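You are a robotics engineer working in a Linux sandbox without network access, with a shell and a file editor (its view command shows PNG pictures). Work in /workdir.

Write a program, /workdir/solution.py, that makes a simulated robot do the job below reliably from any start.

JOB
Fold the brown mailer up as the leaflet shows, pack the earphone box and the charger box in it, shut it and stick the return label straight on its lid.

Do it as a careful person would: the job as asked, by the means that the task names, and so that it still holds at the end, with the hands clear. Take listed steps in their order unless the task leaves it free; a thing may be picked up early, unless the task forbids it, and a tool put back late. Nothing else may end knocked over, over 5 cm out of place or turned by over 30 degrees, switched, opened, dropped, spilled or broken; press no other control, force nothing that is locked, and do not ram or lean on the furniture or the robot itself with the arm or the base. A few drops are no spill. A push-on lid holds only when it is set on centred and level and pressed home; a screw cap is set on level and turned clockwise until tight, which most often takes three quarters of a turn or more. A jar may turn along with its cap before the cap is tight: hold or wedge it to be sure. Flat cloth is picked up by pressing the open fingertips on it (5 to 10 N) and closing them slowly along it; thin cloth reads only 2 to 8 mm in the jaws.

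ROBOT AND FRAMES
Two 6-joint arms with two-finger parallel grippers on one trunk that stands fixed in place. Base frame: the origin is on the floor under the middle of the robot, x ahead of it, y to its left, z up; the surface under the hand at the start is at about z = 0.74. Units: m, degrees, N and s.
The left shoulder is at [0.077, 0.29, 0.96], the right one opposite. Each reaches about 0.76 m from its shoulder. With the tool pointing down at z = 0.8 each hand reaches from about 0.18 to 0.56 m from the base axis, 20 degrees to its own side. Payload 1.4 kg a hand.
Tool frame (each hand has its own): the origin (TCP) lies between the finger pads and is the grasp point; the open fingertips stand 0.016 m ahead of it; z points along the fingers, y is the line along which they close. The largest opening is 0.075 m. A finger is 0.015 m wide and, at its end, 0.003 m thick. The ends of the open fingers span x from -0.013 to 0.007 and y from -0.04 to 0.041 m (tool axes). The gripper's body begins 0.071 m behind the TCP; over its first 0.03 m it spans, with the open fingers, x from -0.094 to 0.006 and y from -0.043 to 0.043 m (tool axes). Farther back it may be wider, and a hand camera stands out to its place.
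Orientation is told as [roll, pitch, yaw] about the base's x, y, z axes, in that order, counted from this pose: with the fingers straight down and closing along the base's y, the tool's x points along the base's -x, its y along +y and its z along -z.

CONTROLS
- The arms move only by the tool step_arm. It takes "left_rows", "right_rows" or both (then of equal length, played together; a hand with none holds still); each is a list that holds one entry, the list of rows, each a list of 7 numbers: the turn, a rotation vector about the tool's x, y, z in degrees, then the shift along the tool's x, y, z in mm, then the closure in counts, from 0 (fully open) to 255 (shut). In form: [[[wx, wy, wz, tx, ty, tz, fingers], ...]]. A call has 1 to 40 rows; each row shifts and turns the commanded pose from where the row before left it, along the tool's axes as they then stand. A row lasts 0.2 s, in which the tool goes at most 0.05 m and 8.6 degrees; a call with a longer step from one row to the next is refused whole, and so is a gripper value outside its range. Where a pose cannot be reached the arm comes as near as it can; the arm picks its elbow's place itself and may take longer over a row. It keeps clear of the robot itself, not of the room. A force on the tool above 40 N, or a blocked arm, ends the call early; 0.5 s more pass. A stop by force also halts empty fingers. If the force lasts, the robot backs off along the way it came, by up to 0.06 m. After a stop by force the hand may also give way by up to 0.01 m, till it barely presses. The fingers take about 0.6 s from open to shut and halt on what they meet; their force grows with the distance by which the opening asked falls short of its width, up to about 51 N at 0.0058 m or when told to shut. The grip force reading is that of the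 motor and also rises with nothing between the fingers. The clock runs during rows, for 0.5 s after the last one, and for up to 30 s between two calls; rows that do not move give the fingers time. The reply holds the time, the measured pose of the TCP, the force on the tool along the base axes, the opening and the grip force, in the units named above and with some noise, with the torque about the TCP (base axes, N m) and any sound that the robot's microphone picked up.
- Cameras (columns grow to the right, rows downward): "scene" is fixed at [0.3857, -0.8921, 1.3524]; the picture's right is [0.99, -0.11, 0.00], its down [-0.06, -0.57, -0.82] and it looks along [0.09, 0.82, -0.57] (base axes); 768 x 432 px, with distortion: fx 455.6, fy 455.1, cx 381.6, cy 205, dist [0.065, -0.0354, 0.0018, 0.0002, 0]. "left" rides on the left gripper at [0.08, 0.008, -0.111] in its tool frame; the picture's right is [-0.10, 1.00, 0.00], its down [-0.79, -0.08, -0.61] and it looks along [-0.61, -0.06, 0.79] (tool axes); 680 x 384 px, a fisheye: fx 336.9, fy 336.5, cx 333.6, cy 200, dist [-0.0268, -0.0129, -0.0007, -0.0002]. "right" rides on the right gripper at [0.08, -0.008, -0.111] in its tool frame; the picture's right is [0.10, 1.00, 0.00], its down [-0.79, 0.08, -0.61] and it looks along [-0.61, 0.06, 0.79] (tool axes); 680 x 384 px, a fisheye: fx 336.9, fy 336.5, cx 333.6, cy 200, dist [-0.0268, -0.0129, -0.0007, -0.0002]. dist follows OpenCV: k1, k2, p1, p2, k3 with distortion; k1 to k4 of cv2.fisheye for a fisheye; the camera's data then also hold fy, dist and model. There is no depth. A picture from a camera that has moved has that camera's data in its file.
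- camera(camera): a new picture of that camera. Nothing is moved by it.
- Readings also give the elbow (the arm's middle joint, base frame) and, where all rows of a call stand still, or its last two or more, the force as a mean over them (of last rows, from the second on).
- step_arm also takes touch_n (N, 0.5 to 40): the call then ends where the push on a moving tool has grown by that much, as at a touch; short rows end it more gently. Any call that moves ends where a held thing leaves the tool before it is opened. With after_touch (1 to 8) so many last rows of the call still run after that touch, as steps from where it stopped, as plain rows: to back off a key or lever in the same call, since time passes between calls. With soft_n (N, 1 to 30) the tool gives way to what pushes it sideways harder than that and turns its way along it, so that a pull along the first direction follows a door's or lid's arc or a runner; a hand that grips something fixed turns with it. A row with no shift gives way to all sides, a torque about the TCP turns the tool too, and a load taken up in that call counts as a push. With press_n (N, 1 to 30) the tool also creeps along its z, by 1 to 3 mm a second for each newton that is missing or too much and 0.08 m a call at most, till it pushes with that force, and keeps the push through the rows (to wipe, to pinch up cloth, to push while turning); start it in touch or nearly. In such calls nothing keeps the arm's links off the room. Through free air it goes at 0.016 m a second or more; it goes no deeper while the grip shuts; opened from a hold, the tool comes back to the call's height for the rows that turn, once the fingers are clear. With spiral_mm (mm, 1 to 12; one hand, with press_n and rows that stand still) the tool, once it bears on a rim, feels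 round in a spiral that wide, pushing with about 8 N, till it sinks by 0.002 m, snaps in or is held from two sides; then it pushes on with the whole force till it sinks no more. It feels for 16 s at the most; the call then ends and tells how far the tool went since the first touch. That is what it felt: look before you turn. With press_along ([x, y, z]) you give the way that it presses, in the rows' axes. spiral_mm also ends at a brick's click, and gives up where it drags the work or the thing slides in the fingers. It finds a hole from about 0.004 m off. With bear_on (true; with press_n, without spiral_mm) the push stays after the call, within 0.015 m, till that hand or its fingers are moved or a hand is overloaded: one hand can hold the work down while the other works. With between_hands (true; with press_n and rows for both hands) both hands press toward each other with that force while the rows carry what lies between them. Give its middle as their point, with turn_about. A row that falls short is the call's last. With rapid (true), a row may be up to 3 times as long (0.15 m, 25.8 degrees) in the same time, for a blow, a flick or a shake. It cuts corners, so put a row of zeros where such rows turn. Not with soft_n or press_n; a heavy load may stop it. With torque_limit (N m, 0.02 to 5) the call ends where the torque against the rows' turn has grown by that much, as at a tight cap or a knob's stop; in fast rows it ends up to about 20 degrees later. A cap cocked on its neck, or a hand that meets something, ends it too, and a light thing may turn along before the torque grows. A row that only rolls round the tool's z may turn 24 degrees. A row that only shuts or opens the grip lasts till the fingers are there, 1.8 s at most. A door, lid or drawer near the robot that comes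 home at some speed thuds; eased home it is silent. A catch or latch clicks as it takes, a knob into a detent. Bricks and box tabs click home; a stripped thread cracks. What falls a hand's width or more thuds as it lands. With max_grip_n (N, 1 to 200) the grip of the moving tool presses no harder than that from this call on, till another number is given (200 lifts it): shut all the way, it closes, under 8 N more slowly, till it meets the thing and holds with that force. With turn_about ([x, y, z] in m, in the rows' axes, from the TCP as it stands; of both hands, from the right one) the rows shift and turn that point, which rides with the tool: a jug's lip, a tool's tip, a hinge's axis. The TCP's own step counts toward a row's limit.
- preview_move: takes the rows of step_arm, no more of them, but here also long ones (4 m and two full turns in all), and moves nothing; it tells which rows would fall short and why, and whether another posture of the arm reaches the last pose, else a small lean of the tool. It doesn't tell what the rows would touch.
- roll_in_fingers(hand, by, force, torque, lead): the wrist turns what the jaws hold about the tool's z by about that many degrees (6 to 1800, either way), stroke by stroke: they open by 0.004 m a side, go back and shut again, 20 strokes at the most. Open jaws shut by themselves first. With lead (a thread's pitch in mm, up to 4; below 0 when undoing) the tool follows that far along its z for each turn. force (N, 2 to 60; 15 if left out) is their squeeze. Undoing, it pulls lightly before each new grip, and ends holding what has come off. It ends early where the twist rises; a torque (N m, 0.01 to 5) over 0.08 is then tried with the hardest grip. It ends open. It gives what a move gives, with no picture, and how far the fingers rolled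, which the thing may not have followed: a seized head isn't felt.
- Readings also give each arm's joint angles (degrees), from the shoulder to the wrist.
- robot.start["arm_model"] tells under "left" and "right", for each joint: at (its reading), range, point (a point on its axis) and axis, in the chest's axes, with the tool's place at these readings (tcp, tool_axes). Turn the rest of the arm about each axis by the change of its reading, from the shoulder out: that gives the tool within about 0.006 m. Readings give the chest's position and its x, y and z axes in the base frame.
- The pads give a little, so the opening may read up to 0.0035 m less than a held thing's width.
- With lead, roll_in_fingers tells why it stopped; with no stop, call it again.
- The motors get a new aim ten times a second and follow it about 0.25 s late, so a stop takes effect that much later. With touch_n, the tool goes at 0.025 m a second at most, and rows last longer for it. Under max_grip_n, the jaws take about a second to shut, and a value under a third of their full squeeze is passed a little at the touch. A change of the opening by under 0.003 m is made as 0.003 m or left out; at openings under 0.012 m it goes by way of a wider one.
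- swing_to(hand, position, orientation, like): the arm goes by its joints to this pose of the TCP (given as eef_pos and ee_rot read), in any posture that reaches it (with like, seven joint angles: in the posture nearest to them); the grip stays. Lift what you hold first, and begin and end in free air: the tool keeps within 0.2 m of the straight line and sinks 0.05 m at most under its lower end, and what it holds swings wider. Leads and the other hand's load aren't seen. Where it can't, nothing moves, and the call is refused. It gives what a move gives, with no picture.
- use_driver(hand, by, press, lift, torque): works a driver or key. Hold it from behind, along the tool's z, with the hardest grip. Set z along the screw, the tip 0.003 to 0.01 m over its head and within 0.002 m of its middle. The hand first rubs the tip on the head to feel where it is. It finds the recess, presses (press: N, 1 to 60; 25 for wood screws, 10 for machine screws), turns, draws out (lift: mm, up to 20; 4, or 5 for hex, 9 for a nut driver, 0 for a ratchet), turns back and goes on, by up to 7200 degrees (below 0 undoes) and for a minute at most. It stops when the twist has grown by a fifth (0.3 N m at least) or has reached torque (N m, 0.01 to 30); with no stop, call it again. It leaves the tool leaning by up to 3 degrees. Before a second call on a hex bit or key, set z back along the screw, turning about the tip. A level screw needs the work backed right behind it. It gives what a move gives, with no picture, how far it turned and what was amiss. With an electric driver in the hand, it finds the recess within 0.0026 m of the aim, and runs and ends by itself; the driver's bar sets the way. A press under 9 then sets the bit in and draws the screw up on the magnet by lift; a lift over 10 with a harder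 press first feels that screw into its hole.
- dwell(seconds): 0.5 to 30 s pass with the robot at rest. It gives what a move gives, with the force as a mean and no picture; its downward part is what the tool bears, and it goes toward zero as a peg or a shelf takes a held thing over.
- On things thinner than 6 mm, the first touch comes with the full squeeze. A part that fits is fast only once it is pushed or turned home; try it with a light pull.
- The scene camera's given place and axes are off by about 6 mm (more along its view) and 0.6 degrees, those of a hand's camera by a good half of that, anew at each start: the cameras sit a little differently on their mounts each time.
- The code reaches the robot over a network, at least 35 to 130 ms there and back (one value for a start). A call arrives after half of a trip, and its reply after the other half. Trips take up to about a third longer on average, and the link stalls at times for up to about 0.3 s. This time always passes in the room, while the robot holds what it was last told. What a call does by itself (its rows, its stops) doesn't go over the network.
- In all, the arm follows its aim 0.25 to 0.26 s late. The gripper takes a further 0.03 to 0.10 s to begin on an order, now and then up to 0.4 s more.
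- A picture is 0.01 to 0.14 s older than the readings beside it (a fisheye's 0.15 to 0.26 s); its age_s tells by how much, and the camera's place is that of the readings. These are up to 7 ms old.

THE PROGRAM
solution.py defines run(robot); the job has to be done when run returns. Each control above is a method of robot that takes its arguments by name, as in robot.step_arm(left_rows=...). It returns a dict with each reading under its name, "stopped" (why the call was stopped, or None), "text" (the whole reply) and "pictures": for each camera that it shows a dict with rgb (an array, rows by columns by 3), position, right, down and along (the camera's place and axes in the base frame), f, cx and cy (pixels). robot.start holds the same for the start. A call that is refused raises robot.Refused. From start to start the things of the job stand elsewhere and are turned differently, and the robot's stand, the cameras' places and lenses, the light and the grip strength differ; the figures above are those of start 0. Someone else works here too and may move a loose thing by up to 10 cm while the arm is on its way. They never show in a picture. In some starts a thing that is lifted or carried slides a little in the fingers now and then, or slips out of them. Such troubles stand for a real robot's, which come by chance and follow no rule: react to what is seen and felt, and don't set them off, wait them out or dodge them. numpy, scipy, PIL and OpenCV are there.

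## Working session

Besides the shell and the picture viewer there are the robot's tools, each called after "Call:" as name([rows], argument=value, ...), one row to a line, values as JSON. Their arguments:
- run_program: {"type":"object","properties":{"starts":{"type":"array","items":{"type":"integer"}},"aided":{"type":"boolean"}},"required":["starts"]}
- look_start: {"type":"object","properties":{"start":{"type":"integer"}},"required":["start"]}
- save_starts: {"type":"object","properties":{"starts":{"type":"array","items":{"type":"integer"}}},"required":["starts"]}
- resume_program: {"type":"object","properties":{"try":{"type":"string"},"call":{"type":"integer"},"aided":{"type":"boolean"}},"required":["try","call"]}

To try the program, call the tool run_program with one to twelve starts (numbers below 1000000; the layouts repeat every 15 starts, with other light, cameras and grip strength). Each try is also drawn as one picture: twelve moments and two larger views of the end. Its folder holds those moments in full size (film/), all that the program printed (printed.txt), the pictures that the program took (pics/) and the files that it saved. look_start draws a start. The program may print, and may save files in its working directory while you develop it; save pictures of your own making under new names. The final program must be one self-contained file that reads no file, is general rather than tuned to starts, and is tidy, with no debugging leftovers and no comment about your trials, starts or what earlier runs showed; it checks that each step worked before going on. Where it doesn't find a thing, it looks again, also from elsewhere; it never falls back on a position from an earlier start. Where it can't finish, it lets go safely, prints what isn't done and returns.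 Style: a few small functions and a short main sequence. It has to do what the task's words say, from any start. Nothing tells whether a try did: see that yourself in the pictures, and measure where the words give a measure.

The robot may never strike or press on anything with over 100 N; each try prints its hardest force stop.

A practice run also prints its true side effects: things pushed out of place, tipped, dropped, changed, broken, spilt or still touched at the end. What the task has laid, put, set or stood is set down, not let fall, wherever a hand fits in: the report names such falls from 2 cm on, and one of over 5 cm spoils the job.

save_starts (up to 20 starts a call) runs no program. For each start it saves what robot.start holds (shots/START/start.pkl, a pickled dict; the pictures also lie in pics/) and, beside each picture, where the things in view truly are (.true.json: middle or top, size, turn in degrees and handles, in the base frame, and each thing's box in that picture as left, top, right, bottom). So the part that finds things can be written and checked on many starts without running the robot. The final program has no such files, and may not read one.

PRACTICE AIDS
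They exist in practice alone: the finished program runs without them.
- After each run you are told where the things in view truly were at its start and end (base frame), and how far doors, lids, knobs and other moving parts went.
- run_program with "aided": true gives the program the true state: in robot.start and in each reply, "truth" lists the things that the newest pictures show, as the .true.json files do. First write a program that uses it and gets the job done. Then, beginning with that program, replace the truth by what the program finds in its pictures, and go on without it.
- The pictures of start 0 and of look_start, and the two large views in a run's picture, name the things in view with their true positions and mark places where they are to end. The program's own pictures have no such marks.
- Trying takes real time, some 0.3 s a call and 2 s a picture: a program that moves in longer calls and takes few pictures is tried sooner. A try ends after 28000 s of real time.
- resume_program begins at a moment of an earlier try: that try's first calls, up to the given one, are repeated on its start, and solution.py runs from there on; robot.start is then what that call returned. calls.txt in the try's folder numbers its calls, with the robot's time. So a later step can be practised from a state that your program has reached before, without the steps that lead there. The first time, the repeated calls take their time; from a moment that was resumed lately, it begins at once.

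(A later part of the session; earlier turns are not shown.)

```bash
cd /workdir; sed -n 1,300p ops.py
```

```text
from plan import *

# ---------------------------------------------------------------- front wall, back wall and ears
HOLDS = {'left': (205, 35, 26), 'right': (150, 30, 14)}
PRIES = {'back': ((111, 120.5), 1, 64, 26), 'front': ((45, -123), -1, 66.5, 21)}
EARS = {'front': ((-55, 75, 28, -16), (-25, 75, 28, -22), (-6, 75, 28, -26), (20, 75, 35, -24), (50, 75, 44, -16),
                  (80, 60, 44, 16), (105, 60, 44, 18), (130, 60, 42, 24), (158, 60, 35, 24)),
        'back': ((-40, -20, -10, 48), (-10, -20, -10, 48), (20, -30, -10, 48), (50, -40, -8, 42),
                 (80, -45, -5, 40), (105, -45, 0, 40), (130, -45, 6, 40), (158, -45, 8, 40))}


def on_side(hand, z, force=0):
    """The waypoint of both open fingertips on the blank's flat side."""
    x, pitch, _ = HOLDS[hand.side]
    return hand.at(x, 0, z, 90, pitch, push=(0, 0, -force))


def hold(job, hand):
    """Presses the blank to the table, unless the hand does so already."""
    if not hand.push.any():
        job.sight(hand, on_side(hand, 90), grip=OPEN)
        job.go(hand, *[on_side(hand, z, f) for z, f in ((25, 0), (14, 0), (9, 0), (5, 0), (3, 1), (3, 2), (3, 4), (3, HOLDS[hand.side][2]))], speed=20)


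def let_go(job, hand, rise=70):
    job.go(hand, hand.shifted(0, 0, 0), hand.shifted(0, 0, rise))


def prying(hand, wall, z=0, angle=0, down=0, twist=0, wide=False):
    """The waypoint of a hand with one fingertip in a wall's crease and the other at its cut edge."""
    edge, side, width, _ = PRIES[wall]
    way, span = np.array([0, side, 0]), 75 if wide else width
    return hand.at(*((*edge, 3 + z) - way * (span - 8 * wide)), yaw=90, lean=-side * angle, finger=-side * span / 2,
                   push=(0, 0, -down), twist=np.cross(way, (0, 0, twist)))


def pry(job, wall):
    """Grips a flat wall between its crease and its edge and tips the hand over, till the wall stays clear of the table."""
    def at(z=0, angle=0, **how):
        return prying(hand, wall, z, angle - dip, **how)

    hand, (_, side, width, press) = job.right, PRIES[wall]
    hold(job, job.left)
    for _ in range(3):
        dip = 3
        job.sight(hand, at(105, wide=True), at(45, wide=True), grip=OPEN)
        job.go(hand, at(12, wide=True))
        job.look(hand, reaches=(8, 5, 4, 4))
        job.go(hand, *[at(z, down=f, twist=t, wide=True) for z, f, t in ((8, 0, 0), (5, 0, 0), (2, 0, 0), (0, 2, -.07), (0, 4, -.2))])
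        job.go(hand, *[at(down=4, twist=-.2)] * 2, grip=counts(width), max_grip_n=200)
        for _ in range(6):
            job.go(hand, *[at(down=press, twist=-.2)] * 2)
            on_edge = side * hand.box[:3, 0] @ hand.torque / (press * width * MM / 2) + .4
            job.note('dip %.1f on edge %.2f' % (dip, on_edge - .4), hand.tip(side * width / 2), hand.tip(-side * width / 2), hand.box[:3, :3].T @ hand.force)  #dev
            if abs(on_edge) < .3:
                break
            dip -= .75 * on_edge
        job.go(hand, hand.stay(), hand.stay(), grip=SHUT, max_grip_n=12)
        job.tell(hand, 'edge', side * hand.opening * 500)  #dev
        if hand.opening / MM < width - 5.5:
            job.go(hand, at(), at(), at(40), grip=OPEN)
            continue
        job.go(hand, *[at(0, a, down=np.interp(a, [10, 35], [press, 18]), twist=.33 * min(1, a / 15)) for a in range(5, 51, 5)], spin=6)
        job.tell(hand, 'top', side * hand.opening * 500)  #dev
        job.go(hand, *[at(0, a, down=18, twist=.33 * (a - 28) / 25) for a in range(48, 27, -5)], spin=6)
        job.go(hand, at(0, 28, down=9), grip=counts(width + 5))
        job.go(hand, at(0, 28), at(60, 23))
        job.sight(hand, hand.at(130, 0, 110, 70, 20), loose={wall: (16, 2)})
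        if job.angles[wall] > 9:
            return
    raise Failed(f'the {wall} wall does not come up')


def on_wall(hand, wall, angle, load=0., out=0., down=0):
    """The waypoint of a finger that hooks a wall (the back wall by a wing) and pushes it over the base."""
    u, n = arc(angle)
    if wall == 'back':
        way, rim, r, slope, bite = 1, 164, np.interp(angle, [90, 110, 130], [144, 105, 57]), np.interp(angle, [25, 90], [106, 90]), 3
        x, turned = np.interp(angle, [90, 115], [90, 45]), dict(pitch=slope - 90, lean=np.interp(angle, [60, 120, 140], [28, 38, 25]))
    else:
        way, rim, r, slope, bite = -1, 67, np.interp(angle, [15, 40, 85, 110], [54, 50, 50, 57]), 90, 4
        x, turned = -20, dict(yaw=90, pitch=15, finger=-37.5)
    y, z = (56.5, 1.5) + rim * u - (rim - r) * arc(max(angle, slope))[0] - np.interp(angle, [40, 90], [0, 2]) * n + (out, 0)
    force = load * .26 / (r * MM) * n - np.interp(angle, [45, 90], [bite, 0]) * u * (out == 0) - (0, down)
    return hand.at(x, way * y, z, push=(0, way * force[0], force[1]), **turned)


def fold_wall(job, wall, gap, force):
    """Pushes a wall far over the base, so that it stands about upright when it has sprung back."""
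    def at(angle, load=0., **how):
        return on_wall(hand, wall, angle, load, **how)

    hand, first, last, rest = job.right, job.angles[wall], 146, 81
    job.go(hand, raised(at(first, out=gap), 35), at(first, out=gap), at(first, out=gap / 2), at(first), at(first), speed=25, max_grip_n=200)
    job.tell(hand, 'bite', -37.5 * (hand.grip == OPEN))  #dev
    job.go(hand, *[at(a, min(1, (a - first) / (14 + .6 * first))) for a in np.arange(first + 4, last, 6)], at(last, 1), *[at(last, 1, down=10)] * 2, speed=20)
    level = hand.tip()[2]
    with contextlib.suppress(Stopped):
        for down in range(13, force + 1, 3):
            sunk = level - hand.tip()[2] - .3 * (down - 13)
            job.go(hand, *[at(last + np.clip(sunk, 0, 9) + 3, 1, down=down)] * 2)
    job.tell(hand, 'over %d %.1f' % (down, sunk), -37.5 * (hand.grip == OPEN)); job.ang('', ('left',))  #dev
    job.go(hand, *[at(a, min(1, (a - rest) / 20), out=.1) for a in np.linspace(last, rest, 8)], at(rest, out=12), raised(at(rest, out=12), 60), speed=25)
    job.angles.update({wall: rest, **{f'{side} {wall} ear': -30 if wall == 'front' else -8 for side in HOLDS}})


def fold_front(job):
    hand = job.right
    hold(job, job.left)
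    job.sight(hand, hand.at(40, -90, 110, 90, 15), loose={'front': 4}, grip=OPEN)
    fold_wall(job, 'front', 7, 31)
    job.sight(hand, hand.at(120, -20, 130, 70, 20), loose={'front': (81, 55, 25), 'right front ear': 15, 'left front ear': 15})
    require(job.angles['front'] > 68, 'the front wall does not stand')


def fold_back(job):
    hand = job.right
    hold(job, job.left)
    job.sight(hand, hand.at(120, 50, 130), hand.at(150, 160, 100, 0, 25, 20), loose={'back': 4}, grip=SHUT)
    job.go(hand, raised(on_wall(hand, 'back', job.angles['back'], out=10), 45), max_grip_n=200)
    job.look(hand, {'back': 4})
    fold_wall(job, 'back', 10, 13)
    job.sight(hand, hand.at(220, 80, 185, 0, 18, 20), hand.at(230, 0, 150, 65, 30), hand.at(190, 0, 100, 75, 30), loose={'back': (78, 55, 25), 'lid': 3, 'front': 4})
    require(job.angles['back'] > 62, 'the back wall does not stand')


def on_ear(hand, end, angle, force=0., out=0, up=0):
    """The waypoint of a fingertip that pushes an ear low down, where its wall is hardly loaded."""
    way, table, (u, n) = (1 if end == 'back' else -1), np.array(EARS[end]), arc(angle)
    x, y = 38 * u - 5 * n
    turned = [np.interp(angle, table[:, 0], column) for column in table.T[1:]]
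    return hand.at(90 + x + out, way * (58.5 - y), 10 + up, *turned, push=(force * n[0], -way * force * n[1], 0))


def fold_ears(job, side):
    """Sweeps both ears of a side far in, while the other hand holds the blank."""
    hand, holder = job.hands if side == 'left' else job.hands[::-1]
    hold(job, holder)
    if hand.push.any():
        let_go(job, hand)
    job.sight(hand, hand.at(190, 0, 100, 75, 30), loose={'back': 6, 'front': 4})
    for end in ('back', 'front'):
        def at(angle, force=0., **how):
            return on_ear(hand, end, angle, force, **how)

        first, aside = EARS[end][0][0], 40 * (end == 'back')
        job.go(hand, at(first, out=10 + aside, up=100), at(first, out=aside, up=40), at(first), grip=SHUT, speed=35, spin=7, max_grip_n=200)
        job.go(hand, *[at(a, np.interp(a, [-15, 15], [0, 2])) for a in np.linspace(first, 158, 15)], at(158, 2), spin=6)
        job.ang('ear', (hand.side,))  #dev
        job.go(hand, *[at(a, np.interp(a, [90, 158], [0, 1.8])) for a in (140, 120, 100, 80)], at(80, out=20, up=10), at(80, out=50, up=70), spin=7)
        job.angles[f'{side} {end} ear'] = 80
    ears = {f'{side} {end} ear': (80, 0) for end in EARS}
    job.sight(hand, hand.at(190, 0, 120, 75, 30), loose={'back': (68, 52), 'front': 6, **dict.fromkeys(ears, 8)})
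    job.ang('ears', (hand.side,))  #dev


# ---------------------------------------------------------------- side walls

def on_front(hand, wall=90, up=0, down=0):
    """The waypoint of a pinch on the front wall from above."""
    box = hand.box @ pose(p=(0, 0, up * MM)) @ hinged(rx(90 - wall), (0, -56.5, 1.5))
    return hand.at(50, -56.5, 36, 90, 30, push=(0, 0, -down), box=box)


def square_front(job):
    """Pinches the front wall and sets it upright."""
    hand = job.right
    job.sight(hand, on_front(hand, 85, up=70), loose={'back': 8, 'front': 8}, grip=counts(44))
    wall = job.angles['front']
    job.go(hand, on_front(hand, wall, up=40), on_front(hand, wall), on_front(hand, wall), max_grip_n=200)
    job.go(hand, *[hand.stay()] * 4, grip=SHUT)
    job.go(hand, on_front(hand, wall, down=4), *[on_front(hand, 93, down=6)] * 2, on_front(hand))
    job.go(hand, on_front(hand), on_front(hand), on_front(hand, up=80), grip=counts(44))
    job.angles['front'] = 89


def on_lid(hand, wall=90, out=0, down=0, upright=False):
    """The waypoint of a pinch on the lid from the side."""
    y, z = (56.5, 1.5) + 134 * arc(wall)[0]
    return hand.at(77 + out, y, z + .3 * out, 90, 52, push=(0, 0, -down), roll=0 if upright else wall - 90)


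def take_lid(job, hand):
    """Pinches the lid and stands the back wall up by it."""
    job.sight(hand, hand.at(190, 10, 160, 72, 42), on_lid(hand, job.angles['back'], 75, upright=True), loose={'back': 8, 'front': 4}, grip=OPEN)
    wall = job.angles['back']
    job.go(hand, *[on_lid(hand, wall + 3, out, upright=True) for out in (65, 0)], max_grip_n=200)
    job.go(hand, *[on_lid(hand, a) for a in np.linspace((wall + 84) / 2, 84, 5)], grip=SHUT)
    job.tell(hand, 'pinch')  #dev
    require(hand.opening > MM, 'the lid is not held')
    job.angles['back'] = 84


def rising(hand, outer, bend, load=0., out=0, opening=0):
    """The waypoint of a finger that pushes on the inner wall, for these angles of the side's creases."""
    u, n = arc(outer + bend)
    x, z = (93.3, 1.5) + 70.4 * arc(outer)[0] + 67 * u - 22 * arc(max(outer + bend, 56))[0] - 1.5 * n + (out, 0)
    return hand.at(x, -6, z, 0, 35, 45, -3 - opening / 2, (load * n[0], 0, load * n[1]))


def astride(hand, z, opening, lean=0, inward=0., down=0.):
    """The waypoint of a hand whose outer fingertip lies on the upright side wall."""
    return hand.at(95, -6, z, 0, 35, lean, opening / 2, (-inward, 0, -down))


def tilted(hand, waypoint, tilt, up):
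    """The waypoint of a hand that holds the mailer, tilted about the hand's own side and lifted."""
    lifted = pose(p=(0, 0, up * MM)) @ hinged(ry(-hand.sign * tilt), (-hand.sign * 95, 0, 0))
    return hand.box @ lifted @ inv(hand.box) @ waypoint[0], FREE


def raise_side(job, hand, holder, pressed):
    """Lifts the mailer, sets its side down on a finger and pushes that side upright."""
    held, beside = holder.stay(), rising(hand, 9, 11, out=35)
    job.sight(hand, raised(beside, 90), loose={'back': 4}, grip=SHUT)
    job.move({hand: [rising(hand, 9, 11, out=35)], holder: [tilted(holder, held, 4, 52)]}, speed=15, spin=3, max_grip_n=200)
    job.ang('tilt', (hand.side,))  #dev
    job.go(hand, rising(hand, 9, 11, out=10), *[rising(hand, 9, 11)] * 2)
    job.move({hand: [rising(hand, 9, 11, f) for f in (0, 0, .5, 1, 1.5)], holder: [tilted(holder, held, t, 13 * t) for t in (3, 2, 1, 0)] + [pressed]})
    job.go(hand, *[rising(hand, a, 18, 2.2) for a in (15, 24, 33, 42)], speed=20)
    job.tell(hand, 'half', -3); job.ang('', (hand.side,))  #dev
    job.go(hand, *[rising(hand, a, 18, f, opening=width) for a, f, width in (
        (46, 2.3, 25), (50, 2.3, 50), (55, 2.4, 64), (64, 2.4, 64), (73, 2.4, 64), (82, 2.4, 64), (90, 2.4, 64))], speed=20, grip=counts(64))
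    job.go(hand, rising(hand, 91, 32, 3, opening=64), rising(hand, 91, 45, 3, opening=64), astride(hand, 55, 64, 45, 3, 1), speed=14)
    job.tell(hand, 'span', 32); job.ang('', (hand.side,))  #dev


def latch_side(job, hand):
    """Rolls the inner wall over the ears, squeezes the two layers together and drags the tabs down into their slots."""
    job.heard = ''
    for z, opening, lean, down in ((55, 64, 30, 2.5), (54, 64, 15, 2.5), (50, 58, 4, 2.5), (42, 50, 0, 2.5), (30, 42, 0, 2), (20, 36, 0, 1), (20, 26, 0, 0), (20, 16, 0, -1)):
        job.go(hand, *[astride(hand, z, opening, lean, 1.5 * (z > 25), down)] * 2, grip=counts(opening))
        if opening in (50, 26): job.tell(hand, 'astride', opening / 2); job.ang('', (hand.side,))  #dev
    job.go(hand, *[astride(hand, 22, 9, down=-1)] * 3, grip=SHUT, max_grip_n=200)
    job.tell(hand, 'squeeze', 5); job.ang('', (hand.side,))  #dev
    job.go(hand, *[astride(hand, 22, 9)] * 3, max_grip_n=9)
    for down in (12, 16, 20, 23):
        if job.heard.count('click') < 2:
            job.go(hand, *[astride(hand, 20, 9, down=down)] * 2)
            job.tell(hand, 'press', 5); job.ang('', (hand.side,))  #dev
    job.go(hand, astride(hand, 20, 9))
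    latched = job.heard.count('click') > 1
    angles = (90, 81, 99, 90, 90) if latched else (50, 32, 63, 88, 88)
    job.angles.update({f'{hand.side} {name}': a for name, a in zip(('outer', 'top', 'inner', 'front ear', 'back ear'), angles)})
    require(latched, f'the {hand.side} tabs have not clicked home')


def grip_side(job, hand):
    """Grips a finished side wall, unless the hand does so already."""
    if hand.grip != SHUT:
        job.sight(hand, hand.at(200, -6, 150, 0, 35, 30), astride(hand, 110, 24, 10), grip=counts(24))
        job.go(hand, astride(hand, 80, 24), astride(hand, 32, 24), astride(hand, 32, 24), speed=20)
        job.go(hand, *[astride(hand, 32, 9)] * 3, grip=SHUT, max_grip_n=200)
    require(5 < hand.opening / MM < 13, 'the side wall is not held')


def leave_side(job, hand):
    z = hand.tip(0, hand.goal)[2]
    job.go(hand, astride(hand, z, 24), astride(hand, z, 24), astride(hand, 110, 24, 10), hand.at(210, -6, 140, 0, 35, 30), grip=counts(24), max_grip_n=200)


def fold_left_side(job):
    left, right = job.hands
    for hand in job.hands:
        if hand.push.any():
            let_go(job, hand, 100)
    job.go(left, left.home(), **FAST)
    target, gain = best_pose(job, side_work(job), job.outline(), BEARING[:4], job.box, BOXES)
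    if gain > 8:
        job.go(right, right.home(), **FAST)
        slide(job, np.array([blend(job.box, target, t) for t in np.linspace(0, 1, 9)]), SIDE_SPOTS)
        job.go(left, left.home(), **FAST)
    square_front(job)
    take_lid(job, right)
    raise_side(job, left, right, on_lid(right, 84, down=8))
    job.go(right, on_lid(right, 92, down=8))
    latch_side(job, left)
    job.angles['back'] = 89
    job.go(left, astride(left, 20, 16), astride(left, 32, 16), grip=counts(20), max_grip_n=200)
    job.go(left, *[astride(left, 32, 9)] * 3, grip=SHUT)
    job.go(right, on_lid(right, 86))
    job.go(right, on_lid(right, 86), on_lid(right, 86, 75, upright=True), right.at(220, 0, 130, 45, 35, 20), grip=counts(40))


def fold_right_side(job):
    left, right = job.hands
    grip_side(job, left)
    raise_side(job, right, left, astride(left, 32, 9, down=8))
    latch_side(job, right)
    job.angles.update(front=89, back=90)
    leave_side(job, right)
    job.go(left, astride(left, 32, 9))


# ---------------------------------------------------------------- packing
SLOTS = {'earphone box': -31, 'charger box': 31}


def bring_round(job):
    """Carries the open mailer by its side wall to where it can be packed and shut."""
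```

```bash
cd /workdir; sed -n 300,600p ops.py
```

```text
    """Carries the open mailer by its side wall to where it can be packed and shut."""
    left, right = job.hands
    grip_side(job, left)
    job.sight(right, right.at(210, -6, 140, 0, 35, 30), loose={'lid': 3})
    job.go(right, right.home(), **FAST)
    target, _ = best_pose(job, closing_work(job), job.outline(), BEARING[:4], CLOSING, BOXES)
    held = inv(job.box) @ left.goal
    job.go(left, *[raised((box @ held, FREE), up) for box, up in ((job.box, 0), (job.box, 30), (target, 30), (target, 8), (target, 0))],
           speed=15, spin=3, max_grip_n=30)
    job.place(target)
    leave_side(job, left)
    job.sight(left, left.stay(), loose={'lid': 3})


def find_at(job, hand, name, height):
    """The score and the pose of a small box near the fingers whose underside is this many mm over the table."""
    picture, tip = job.view(hand), apply(hand.now, (0, 0, .016))[:2]
    return find({**picture, 'pose': pose(p=(0, 0, -height * MM)) @ picture['pose']}, name, (tip - .1, tip + .1))


def pack(job, name):
    hand, things, x = job.left, job.site.things, SLOTS[name]
    for _ in range(5):
        ends = np.array([things[name], things[name] @ pose(rz(180))])
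        costs = grasp_cost(job, name, ends, PACKING)
        things[name] = ends[costs.argmin()]
        job.note('pack', name, costs ** .5, things[name][:2, 3] / MM, round(heading(things[name])))  #dev
        if costs.min() > HARD:
            park(job, name, np.zeros((0, 3)))
        elif take_box(job, hand, name, PACKING):
            break
    require(job.carried, f'the {name} could not be taken')
    job.go(hand, *[on_box(hand, things[name], PACKING, z) for z in (15, 100)], on_box(hand, hand.box, PACKING, 100, 0, x, -5), speed=25)
    job.look(hand, {'lid': 3}, **WIDE)
    slot = hand.box @ pose(p=hand.flip @ (x, 0, 0) * MM)
    score, seen = find_at(job, hand, name, 97)
    slip = inv(hand.now @ inv(on_box(hand, np.eye(4), PACKING, 100)[0])) @ seen
    job.note('in hand', name, '%.2f' % score, slip[:3, 3] / MM, '%.1f' % wrap(heading(slip), 180), job.whereis(name), job.where())  #dev
    require(hand.opening > .03, f'the {name} has slipped out')
    if score > SURE[name]:
        slot = slot @ pose(p=(0, np.clip(-slip[1, 3], -.02, .02), 0))
    require(set_down(job, hand, name, lambda z, down: on_box(hand, slot, PACKING, z, down), 3), f'the {name} has slipped out')
    score, seen = find_at(job, hand, name, 3)
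    middle = (inv(hand.box) @ seen)[:2, 3] / MM
    job.note('packed', name, '%.2f' % score, middle, job.whereis(name), job.where())  #dev
    require(score > .3 and (np.abs(middle) < (70, 45)).all(), f'the {name} does not lie in the mailer')
    job.done.add(name)


# ---------------------------------------------------------------- shutting

def fork(hand, x, y, z, push=(0, 0, 0), opening=55):
    """The waypoint of the front finger of a hand that reaches in from the side."""
    return hand.at(x, y, z, 90, 70, finger=-opening / 2, push=push)


def hold_lid(job, hand):
    """Pinches the upright lid from the side, unless the hand does so already."""
    if hand.grip != SHUT:
        job.sight(hand, hand.at(200, 20, 160, 60, 45), fork(hand, 160, 29, 130), loose={'lid': 3}, grip=counts(55))
        job.go(hand, fork(hand, 140, 29, 116), fork(hand, 58, 29, 116), max_grip_n=200)
        job.go(hand, *[fork(hand, 58, 55, 116, opening=3)] * 4, grip=SHUT)
    require(hand.opening > MM, 'the lid is not held')


def on_flap(hand, angle, load=0., out=0):
    u, n = arc(angle)
    up, forward = 49 * u - 3 * n
    return fork(hand, 55 + out, 56.5 - forward + np.interp(angle, [30, 90], [4, 0]), 178.5 + up, (0, -load * (n[1] + .15), load * n[0]))


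def fold_flap(job):
    holder, hand = job.hands
    hold_lid(job, holder)
    job.sight(hand, hand.at(200, 0, 170, 70, 40), loose={'lid': 3}, grip=counts(55))
    job.go(hand, fork(hand, 160, 20, 200))
    job.look(hand, {'lid': 3})
    job.go(hand, on_flap(hand, -25, out=70), on_flap(hand, -25), on_flap(hand, -5), max_grip_n=200)
    job.insist(hand, [on_flap(hand, a, np.interp(a, [0, 20], [1, 5])) for a in (5, 15, 25, 40, 55, 70, 85, 100, 113, 125, 134)], holder)
    job.ang('flap', ('right',))  #dev
    job.relax()
    job.move({hand: [on_flap(hand, a, f, out) for a, f, out in ((125, 2, 0), (110, 1, 0), (90, 0, 0), (65, 0, 0), (65, 0, 60))], holder: [holder.stay()]})
    job.sight(hand, fork(hand, 170, 30, 150), loose={'lid': 3, 'flap': (66, 40, 10)})
    require(job.angles['flap'] > 48, 'the flap does not stay folded')


def on_wing(hand, angle, load=0., up=0):
    u, n = arc(angle)
    x, forward = 42 * u - 3 * n
    return fork(hand, 86 + x, 56.5 - forward + np.interp(angle, [30, 90], [4, 0]), 116 + up, (load * n[0], -load * n[1], 0))


def fold_wing(job, hand, holder):
    """Sweeps a wing round and pinches it flat on the lid, so that it stands square when it has sprung back."""
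    job.go(hand, on_wing(hand, -25, up=65), on_wing(hand, -25), on_wing(hand, -5), grip=counts(55), max_grip_n=200)
    job.insist(hand, [on_wing(hand, a, np.interp(a, [0, 20], [1, 4])) for a in (5, 15, 30, 45, 60, 75, 90, 105, 120, 132, 132)], holder)
    job.go(hand, *[fork(hand, 57, 36, 116, (-2, 2, 0), 30)] * 2, grip=counts(30))
    job.relax()
    hand.grip = SHUT
    job.move({hand: [fork(hand, 57, 53, 116, opening=6)] * 4, holder: [holder.stay()]})
    job.tell(hand, 'flat'); job.ang('flat', (hand.side,))  #dev
    require(4 < hand.opening / MM < 8, f'the {hand.side} wing is not folded flat')
    job.angles[hand.side + ' wing'] = 172


def fold_wings(job):
    left, right = job.hands
    hold_lid(job, left)
    job.sight(right, fork(right, 170, 30, 150), loose={'lid': 3, 'flap': 6}, grip=counts(55))
    fold_wing(job, right, left)
    job.go(left, fork(left, 58, 36, 116, opening=40), fork(left, 150, 36, 125, opening=40), grip=counts(40))
    job.sight(left, fork(left, 170, 30, 150), loose={'lid': 3})
    fold_wing(job, left, right)
    for hand in (right, left):
        job.go(hand, *[fork(hand, 57, 36, 116, opening=30)] * 2, grip=counts(30), max_grip_n=200)
        job.go(hand, *[on_wing(hand, a) for a in (132, 120, 105, 90, 75)], fork(hand, 140, 15, 125), grip=counts(55), speed=12)
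        job.angles[hand.side + ' wing'] = 100
    job.sight(left, left.at(200, 0, 160, 90, 45), loose={'lid': 3, 'flap': 10, 'left wing': 8, 'right wing': 8}, grip=OPEN)


def on_corner(hand, lid, flap, spare=0, down=0, up=0):
    """The waypoint and the opening of a hand with one fingertip on the flap and one on the lid, or spare mm short of it."""
    (u, n), (v, m) = arc(lid), arc(lid + flap)
    front = 110 * u + 36 * v - 1.5 * m
    height, span = front - 74 * u + 1.5 * n
    opening = np.hypot(height, span) + spare
    return hand.at(8, 56.5 - front[1], 68.5 + front[0] + up, 90, 20, finger=-opening / 2, push=(0, 0, -down),
                   roll=max(-6, np.degrees(np.arctan2(-height, span)))), opening


def on_top(hand, z, down=0):
    return hand.at(8, -5, z, 90, 20, push=(0, 0, -down))


def shut_lid(job):
    """Tips the lid over by its flap, pinches the flap in, leads it behind the front wall and presses the lid home."""
    hand = job.right
    job.sight(hand, hand.at(150, 20, 200, 90, 50), hand.at(100, 20, 230, 90, 40), loose={'lid': 3, 'flap': 10}, grip=counts(62))
    job.go(hand, hand.at(30, 50, 240, 90, 20), max_grip_n=200)
    job.look(hand, {'lid': 3, 'flap': 5})
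    start, rest = job.angles['lid'], job.angles['flap']
    job.go(hand, *[on_corner(hand, start, rest, 4, up=up)[0] for up in (35, 10, 3)])
    job.go(hand, *[on_corner(hand, max(start, a), rest + b, 15, f)[0]
                   for a, b, f in ((0, 0, 0), (4, 6, 2), (9, 14, 3), (14, 22, 4), (14, 22, 4), (20, 24, 3.5), (27, 24, 3))], speed=8)
    job.tell(hand, 'tip over', -31); job.ang('', ('left',))  #dev
    for lid, flap in ((30, 100), (32, 110), (35, 120), (45, 120), (55, 120), (61, 120), (67, 120)):
        waypoint, opening = on_corner(hand, lid, flap, down=3.3)
        job.go(hand, waypoint, waypoint, grip=counts(opening))
        if lid in (35, 55, 67): job.tell(hand, 'corner', -opening / 2); job.ang('', ('left',))  #dev
    job.go(hand, *[hand.at(8, -12, z, 90, 20, finger=30, push=(0, 0, -f), roll=30) for z, f in ((96, 4), (90, 5))], grip=counts(60))
    job.go(hand, hand.shifted(0, 0, 0), on_top(hand, 130), grip=OPEN)
    job.ang('free', ('left',))  #dev
    job.go(hand, *[on_top(hand, z, f) for z, f in ((105, 1), (85, 3), (75, 5), (70, 8), (70, 12))], speed=12)
    job.tell(hand, 'home')  #dev
    let_go(job, hand)
    job.angles.update({'flap': 88, 'left wing': 90, 'right wing': 90})
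    job.sight(hand, hand.at(170, 0, 150, 80, 40), loose={'lid': (90, 72, 54, 36)})
    require(job.angles['lid'] > 86, 'the lid does not stay shut')


# ---------------------------------------------------------------- the label
PEELING = ((-32, 85), (-36, 100), (-40, 120), (-45, 145), (-60, 175))
LAYING = ((-20, 130), (-22, 115), (-26, 100), (-30, 85), (-30, 78), (-30, 78))


def on_label(hand, place, spin, pitch, y, z, down=0, opening=0):
    """The waypoint of a pinch on the label's near end; with an opening, that of the finger on its printed face."""
    return hand.at(spin / 15, y, z, 0, pitch, finger=spin / 180 * opening, push=(0, 0, -down), spin=spin, box=place)


def label_spot(hand):
    return hand.box @ pose(p=(.02, .002, 0))


def label_grasp(job):
    """The hand, its spin and its pitch that best reach both the label and the lid."""
    def cost(grasp):
        hand, spin, pitch = grasp
        taking = np.array([on_label(hand, job.site.things['label'], spin, pitch, *p)[0] for p in ((-90, 140), (-55, 75), (-29, 75), *PEELING)])
        laying = np.array([on_label(hand, label_spot(hand), spin, p, -30, z)[0] for p, z in ((45, 175), (45, 78), (-8, 70))])
        points = spread(taking, hand_points(30))
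        clear = np.minimum(job.site.clearance(points, feeder=False), outside(job.box, points, (-97, -60, -99), (97, 60, 72)))
        return lack(hand.room(taking), 14) + lack(hand.room(laying), 14) + lack(clear.ravel(), 15) + abs(pitch - 55)

    grasp = min([(hand, spin, pitch) for hand in job.hands[::-1] for spin in (90, -90) for pitch in (35, 45, 55, 65)], key=cost)
    job.note('label grasp', grasp[0].side, grasp[1:], 'cost %.0f' % cost(grasp) ** .5)  #dev
    return grasp


def take_label(job):
    """Pinches the label's free end and peels it off the feeder."""
    hand, spin, pitch = label_grasp(job)

    def at(y, z):
        return on_label(hand, job.site.things['label'], spin, pitch, y, z)

    job.move({h: [raised(h.stay(), 50), h.home()] for h in job.hands}, **FAST)
    job.go(hand, at(-90, 200), at(-70, 140), grip=counts(30), max_grip_n=200, **FAST)
    if find_again(job, hand, 'label') is None:
        search(job, hand, 'label')
        raise Failed('the label has moved')
    job.go(hand, at(-62, 85), at(-55, 75), speed=15)
    job.insist(hand, [at(y, 75) for y in (-55, -55, -42, -29, -29)], speed=8)
    job.tell(hand, 'at label'); job.note(apply(inv(job.site.things['label']) @ hand.now, (0, 0, .016)) / MM)  #dev
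    job.go(hand, *[at(-29, 75)] * 4, grip=SHUT, max_grip_n=15)
    job.relax()
    job.go(hand, *[at(y, z) for y, z in PEELING], speed=8)
    job.ang('peeled', (hand.side,)); job.note(job.whereis('label'))  #dev
    job.labeller = hand, spin


def stick_label(job):
    """Lays the label on the lid, pins it with one finger while the other lets go of its glue, and smooths it."""
    hand, spin = job.labeller

    def at(pitch, y, z, down=0, opening=0):
        return on_label(hand, label_spot(hand), spin, pitch, y, z, down, opening)

    job.go(hand, at(45, -20, 185), speed=20)
    job.go(hand, at(45, -20, 150), speed=15)
    job.look(hand, **WIDE)
    job.go(hand, *[at(45, y, z) for y, z in LAYING], speed=8)
    job.ang('laid', (hand.side,)); job.note(job.whereis('label'), job.where())  #dev
    job.go(hand, *[at(pitch, -30, z, f) for pitch, z, f in ((25, 75, 0), (5, 72, 0), (-8, 70, 2), (-8, 70, 5))], speed=8, spin=4)
    job.ang('pinned', (hand.side,)); job.note(job.whereis('label'), job.where())  #dev
    for opening in (10, 25, 45):
        job.go(hand, *[at(-8, -30 + opening / 3, 70, 5, opening)] * 2, grip=counts(opening), max_grip_n=200)
        job.ang('open', (hand.side,)); job.note(job.whereis('label'), job.where())  #dev
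    job.go(hand, at(-8, -15, 70, 0, 45), at(-8, -15, 110, 0, 45), at(0, 0, 110), speed=15)
    job.ang('free', (hand.side,)); job.note(job.whereis('label'), job.where())  #dev
    job.go(hand, *[at(0, 0, z, f) for z, f in ((110, 0), (85, 0), (75, 0), (70, 2), (70, 6))], grip=counts(8), speed=12)
    for opening in (25, 45, 60, 72):
        job.go(hand, at(0, 0, 70, 6), grip=counts(opening))
    job.go(hand, at(0, 0, 70), at(0, 0, 100), at(20, -20, 150))
    picture = job.view(hand)
    spot = label_spot(hand)
    score, seen = find({**picture, 'pose': pose(p=(0, 0, 6 * MM)) @ picture['pose']}, 'label', (spot[:2, 3] - .08, spot[:2, 3] + .08))
    job.note('stuck %.2f' % score, (inv(spot) @ seen)[:2, 3] / MM, '%.1f' % heading(inv(spot) @ seen), job.whereis('label'), job.where())  #dev
    job.move({h: [h.home()] for h in job.hands}, **FAST)
    require(score > SURE['label'], 'the label is not on the lid')


# ---------------------------------------------------------------- laying the work out
BEARING = np.r_[rectangle(186, 113), [(-205, 37, 0), (-205, -37, 0), (150, 37, 0), (150, -37, 0), (111, 56, 0)]] * MM
CLOSING = on_table(.385, -.06, -98)
SIDE_SPOTS = np.array([(side * x, y, 0) for side in (-1, 1) for x, y in ((215, -10), (190, -10), (155, -30))]) * MM
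FLAT_SPOTS = np.array([(0, y, 0) for y in (-90, 0, 90, 180, 265)] + [(side * x, y, 0) for side in (-1, 1) for x, y in ((190, 0), (125, 0), (60, 180), (60, -90))]) * MM


def wall_work(job):
    """The main waypoints, hand by hand, of folding the front wall, the back wall and the ears."""
    right = job.right
    return ([(hand, [on_side(hand, 90), on_side(hand, 3)]) for hand in job.hands]
            + [(right, [prying(right, wall, 45, wide=True), prying(right, wall, down=14), prying(right, wall, 0, 48)]) for wall in PRIES]
            + [(right, [on_wall(right, wall, 16, out=10)] + [on_wall(right, wall, a) for a in (50, 90, 120, 150)]) for wall in PRIES]
            + [(hand, [on_ear(hand, end, EARS[end][0][0], out=40 * (end == 'back'), up=40)] + [on_ear(hand, end, a) for a, *_ in EARS[end][::2]])
               for hand in job.hands for end in EARS])


def side_work(job):
    """The main waypoints of folding the side walls."""
    return ([(job.right, [on_front(job.right, 93)]), (job.right, [on_lid(job.right, 84), tilted(job.right, on_lid(job.right, 84), 4, 45)])]
            + [(hand, [rising(hand, 9, 11, out=35), rising(hand, 42, 18), rising(hand, 90, 18, opening=64), astride(hand, 55, 64, 45),
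                       astride(hand, 20, 9), astride(hand, 20, 9, down=13)]) for hand in job.hands])


def closing_work(job):
    """The main waypoints of packing, shutting and labelling."""
    left, right = job.hands
    return ([(left, [astride(left, 32, 9), astride(left, 110, 24, 10)]),
             (left, [on_box(left, left.box, PACKING, z, 0, x, -5) for x in SLOTS.values() for z in (100, 6)]),
             (right, [on_flap(right, -25, out=70)] + [on_flap(right, a) for a in (-25, 55, 134)]),
             (right, [on_corner(right, lid, flap)[0] for lid, flap in ((0, 65), (30, 100), (67, 120))] + [on_top(right, 70)])]
            + [(hand, [fork(hand, 160, 29, 130), on_wing(hand, -25), on_wing(hand, 90), fork(hand, 57, 53, 116, opening=6)]) for hand in job.hands])


def clear_way(job, points, mailer):
    """Parks the small boxes that lie in the way of these points."""
    low = points[points[:, 2] < TABLE + .035] * (1, 1, 0) + (0, 0, TABLE)
    for name in sorted(BOXES, key=lambda name: -job.site.things[name][1, 3]):
        gap = job.site.clearance(low, [name], False, False).min()
        job.note('gap', name, round(gap))  #dev
        if gap < 12:
            park(job, name, low, mailer)
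    job.go(job.left, job.left.home(), **FAST)


def lay_out(job):
    """Clears the small boxes away and slides the blank to where both hands reach all its creases."""
    walls, sides, base = wall_work(job), side_work(job), RIM[np.abs(RIM[:, 1]) < .06][::2]
    target, _ = best_pose(job, walls, RIM[::2], BEARING, on_table(.39, -.17, -92))
    second, _ = best_pose(job, sides, base, BEARING[:4], target)
    third, _ = best_pose(job, closing_work(job), BEARING[:4], BEARING[:4], CLOSING)
    path = slide_path(job, target)
    clear_way(job, np.r_[spread(path, RIM[::2])[2:].reshape(-1, 3), apply(target, swept(walls)), apply(second, np.r_[swept(sides), base]), apply(third, RIM[OWNER == 0])], third)
    job.sight(job.right, job.right.over(apply(job.box, (0, .05, 0)), 170))
    slide(job, slide_path(job, target), FLAT_SPOTS)
```

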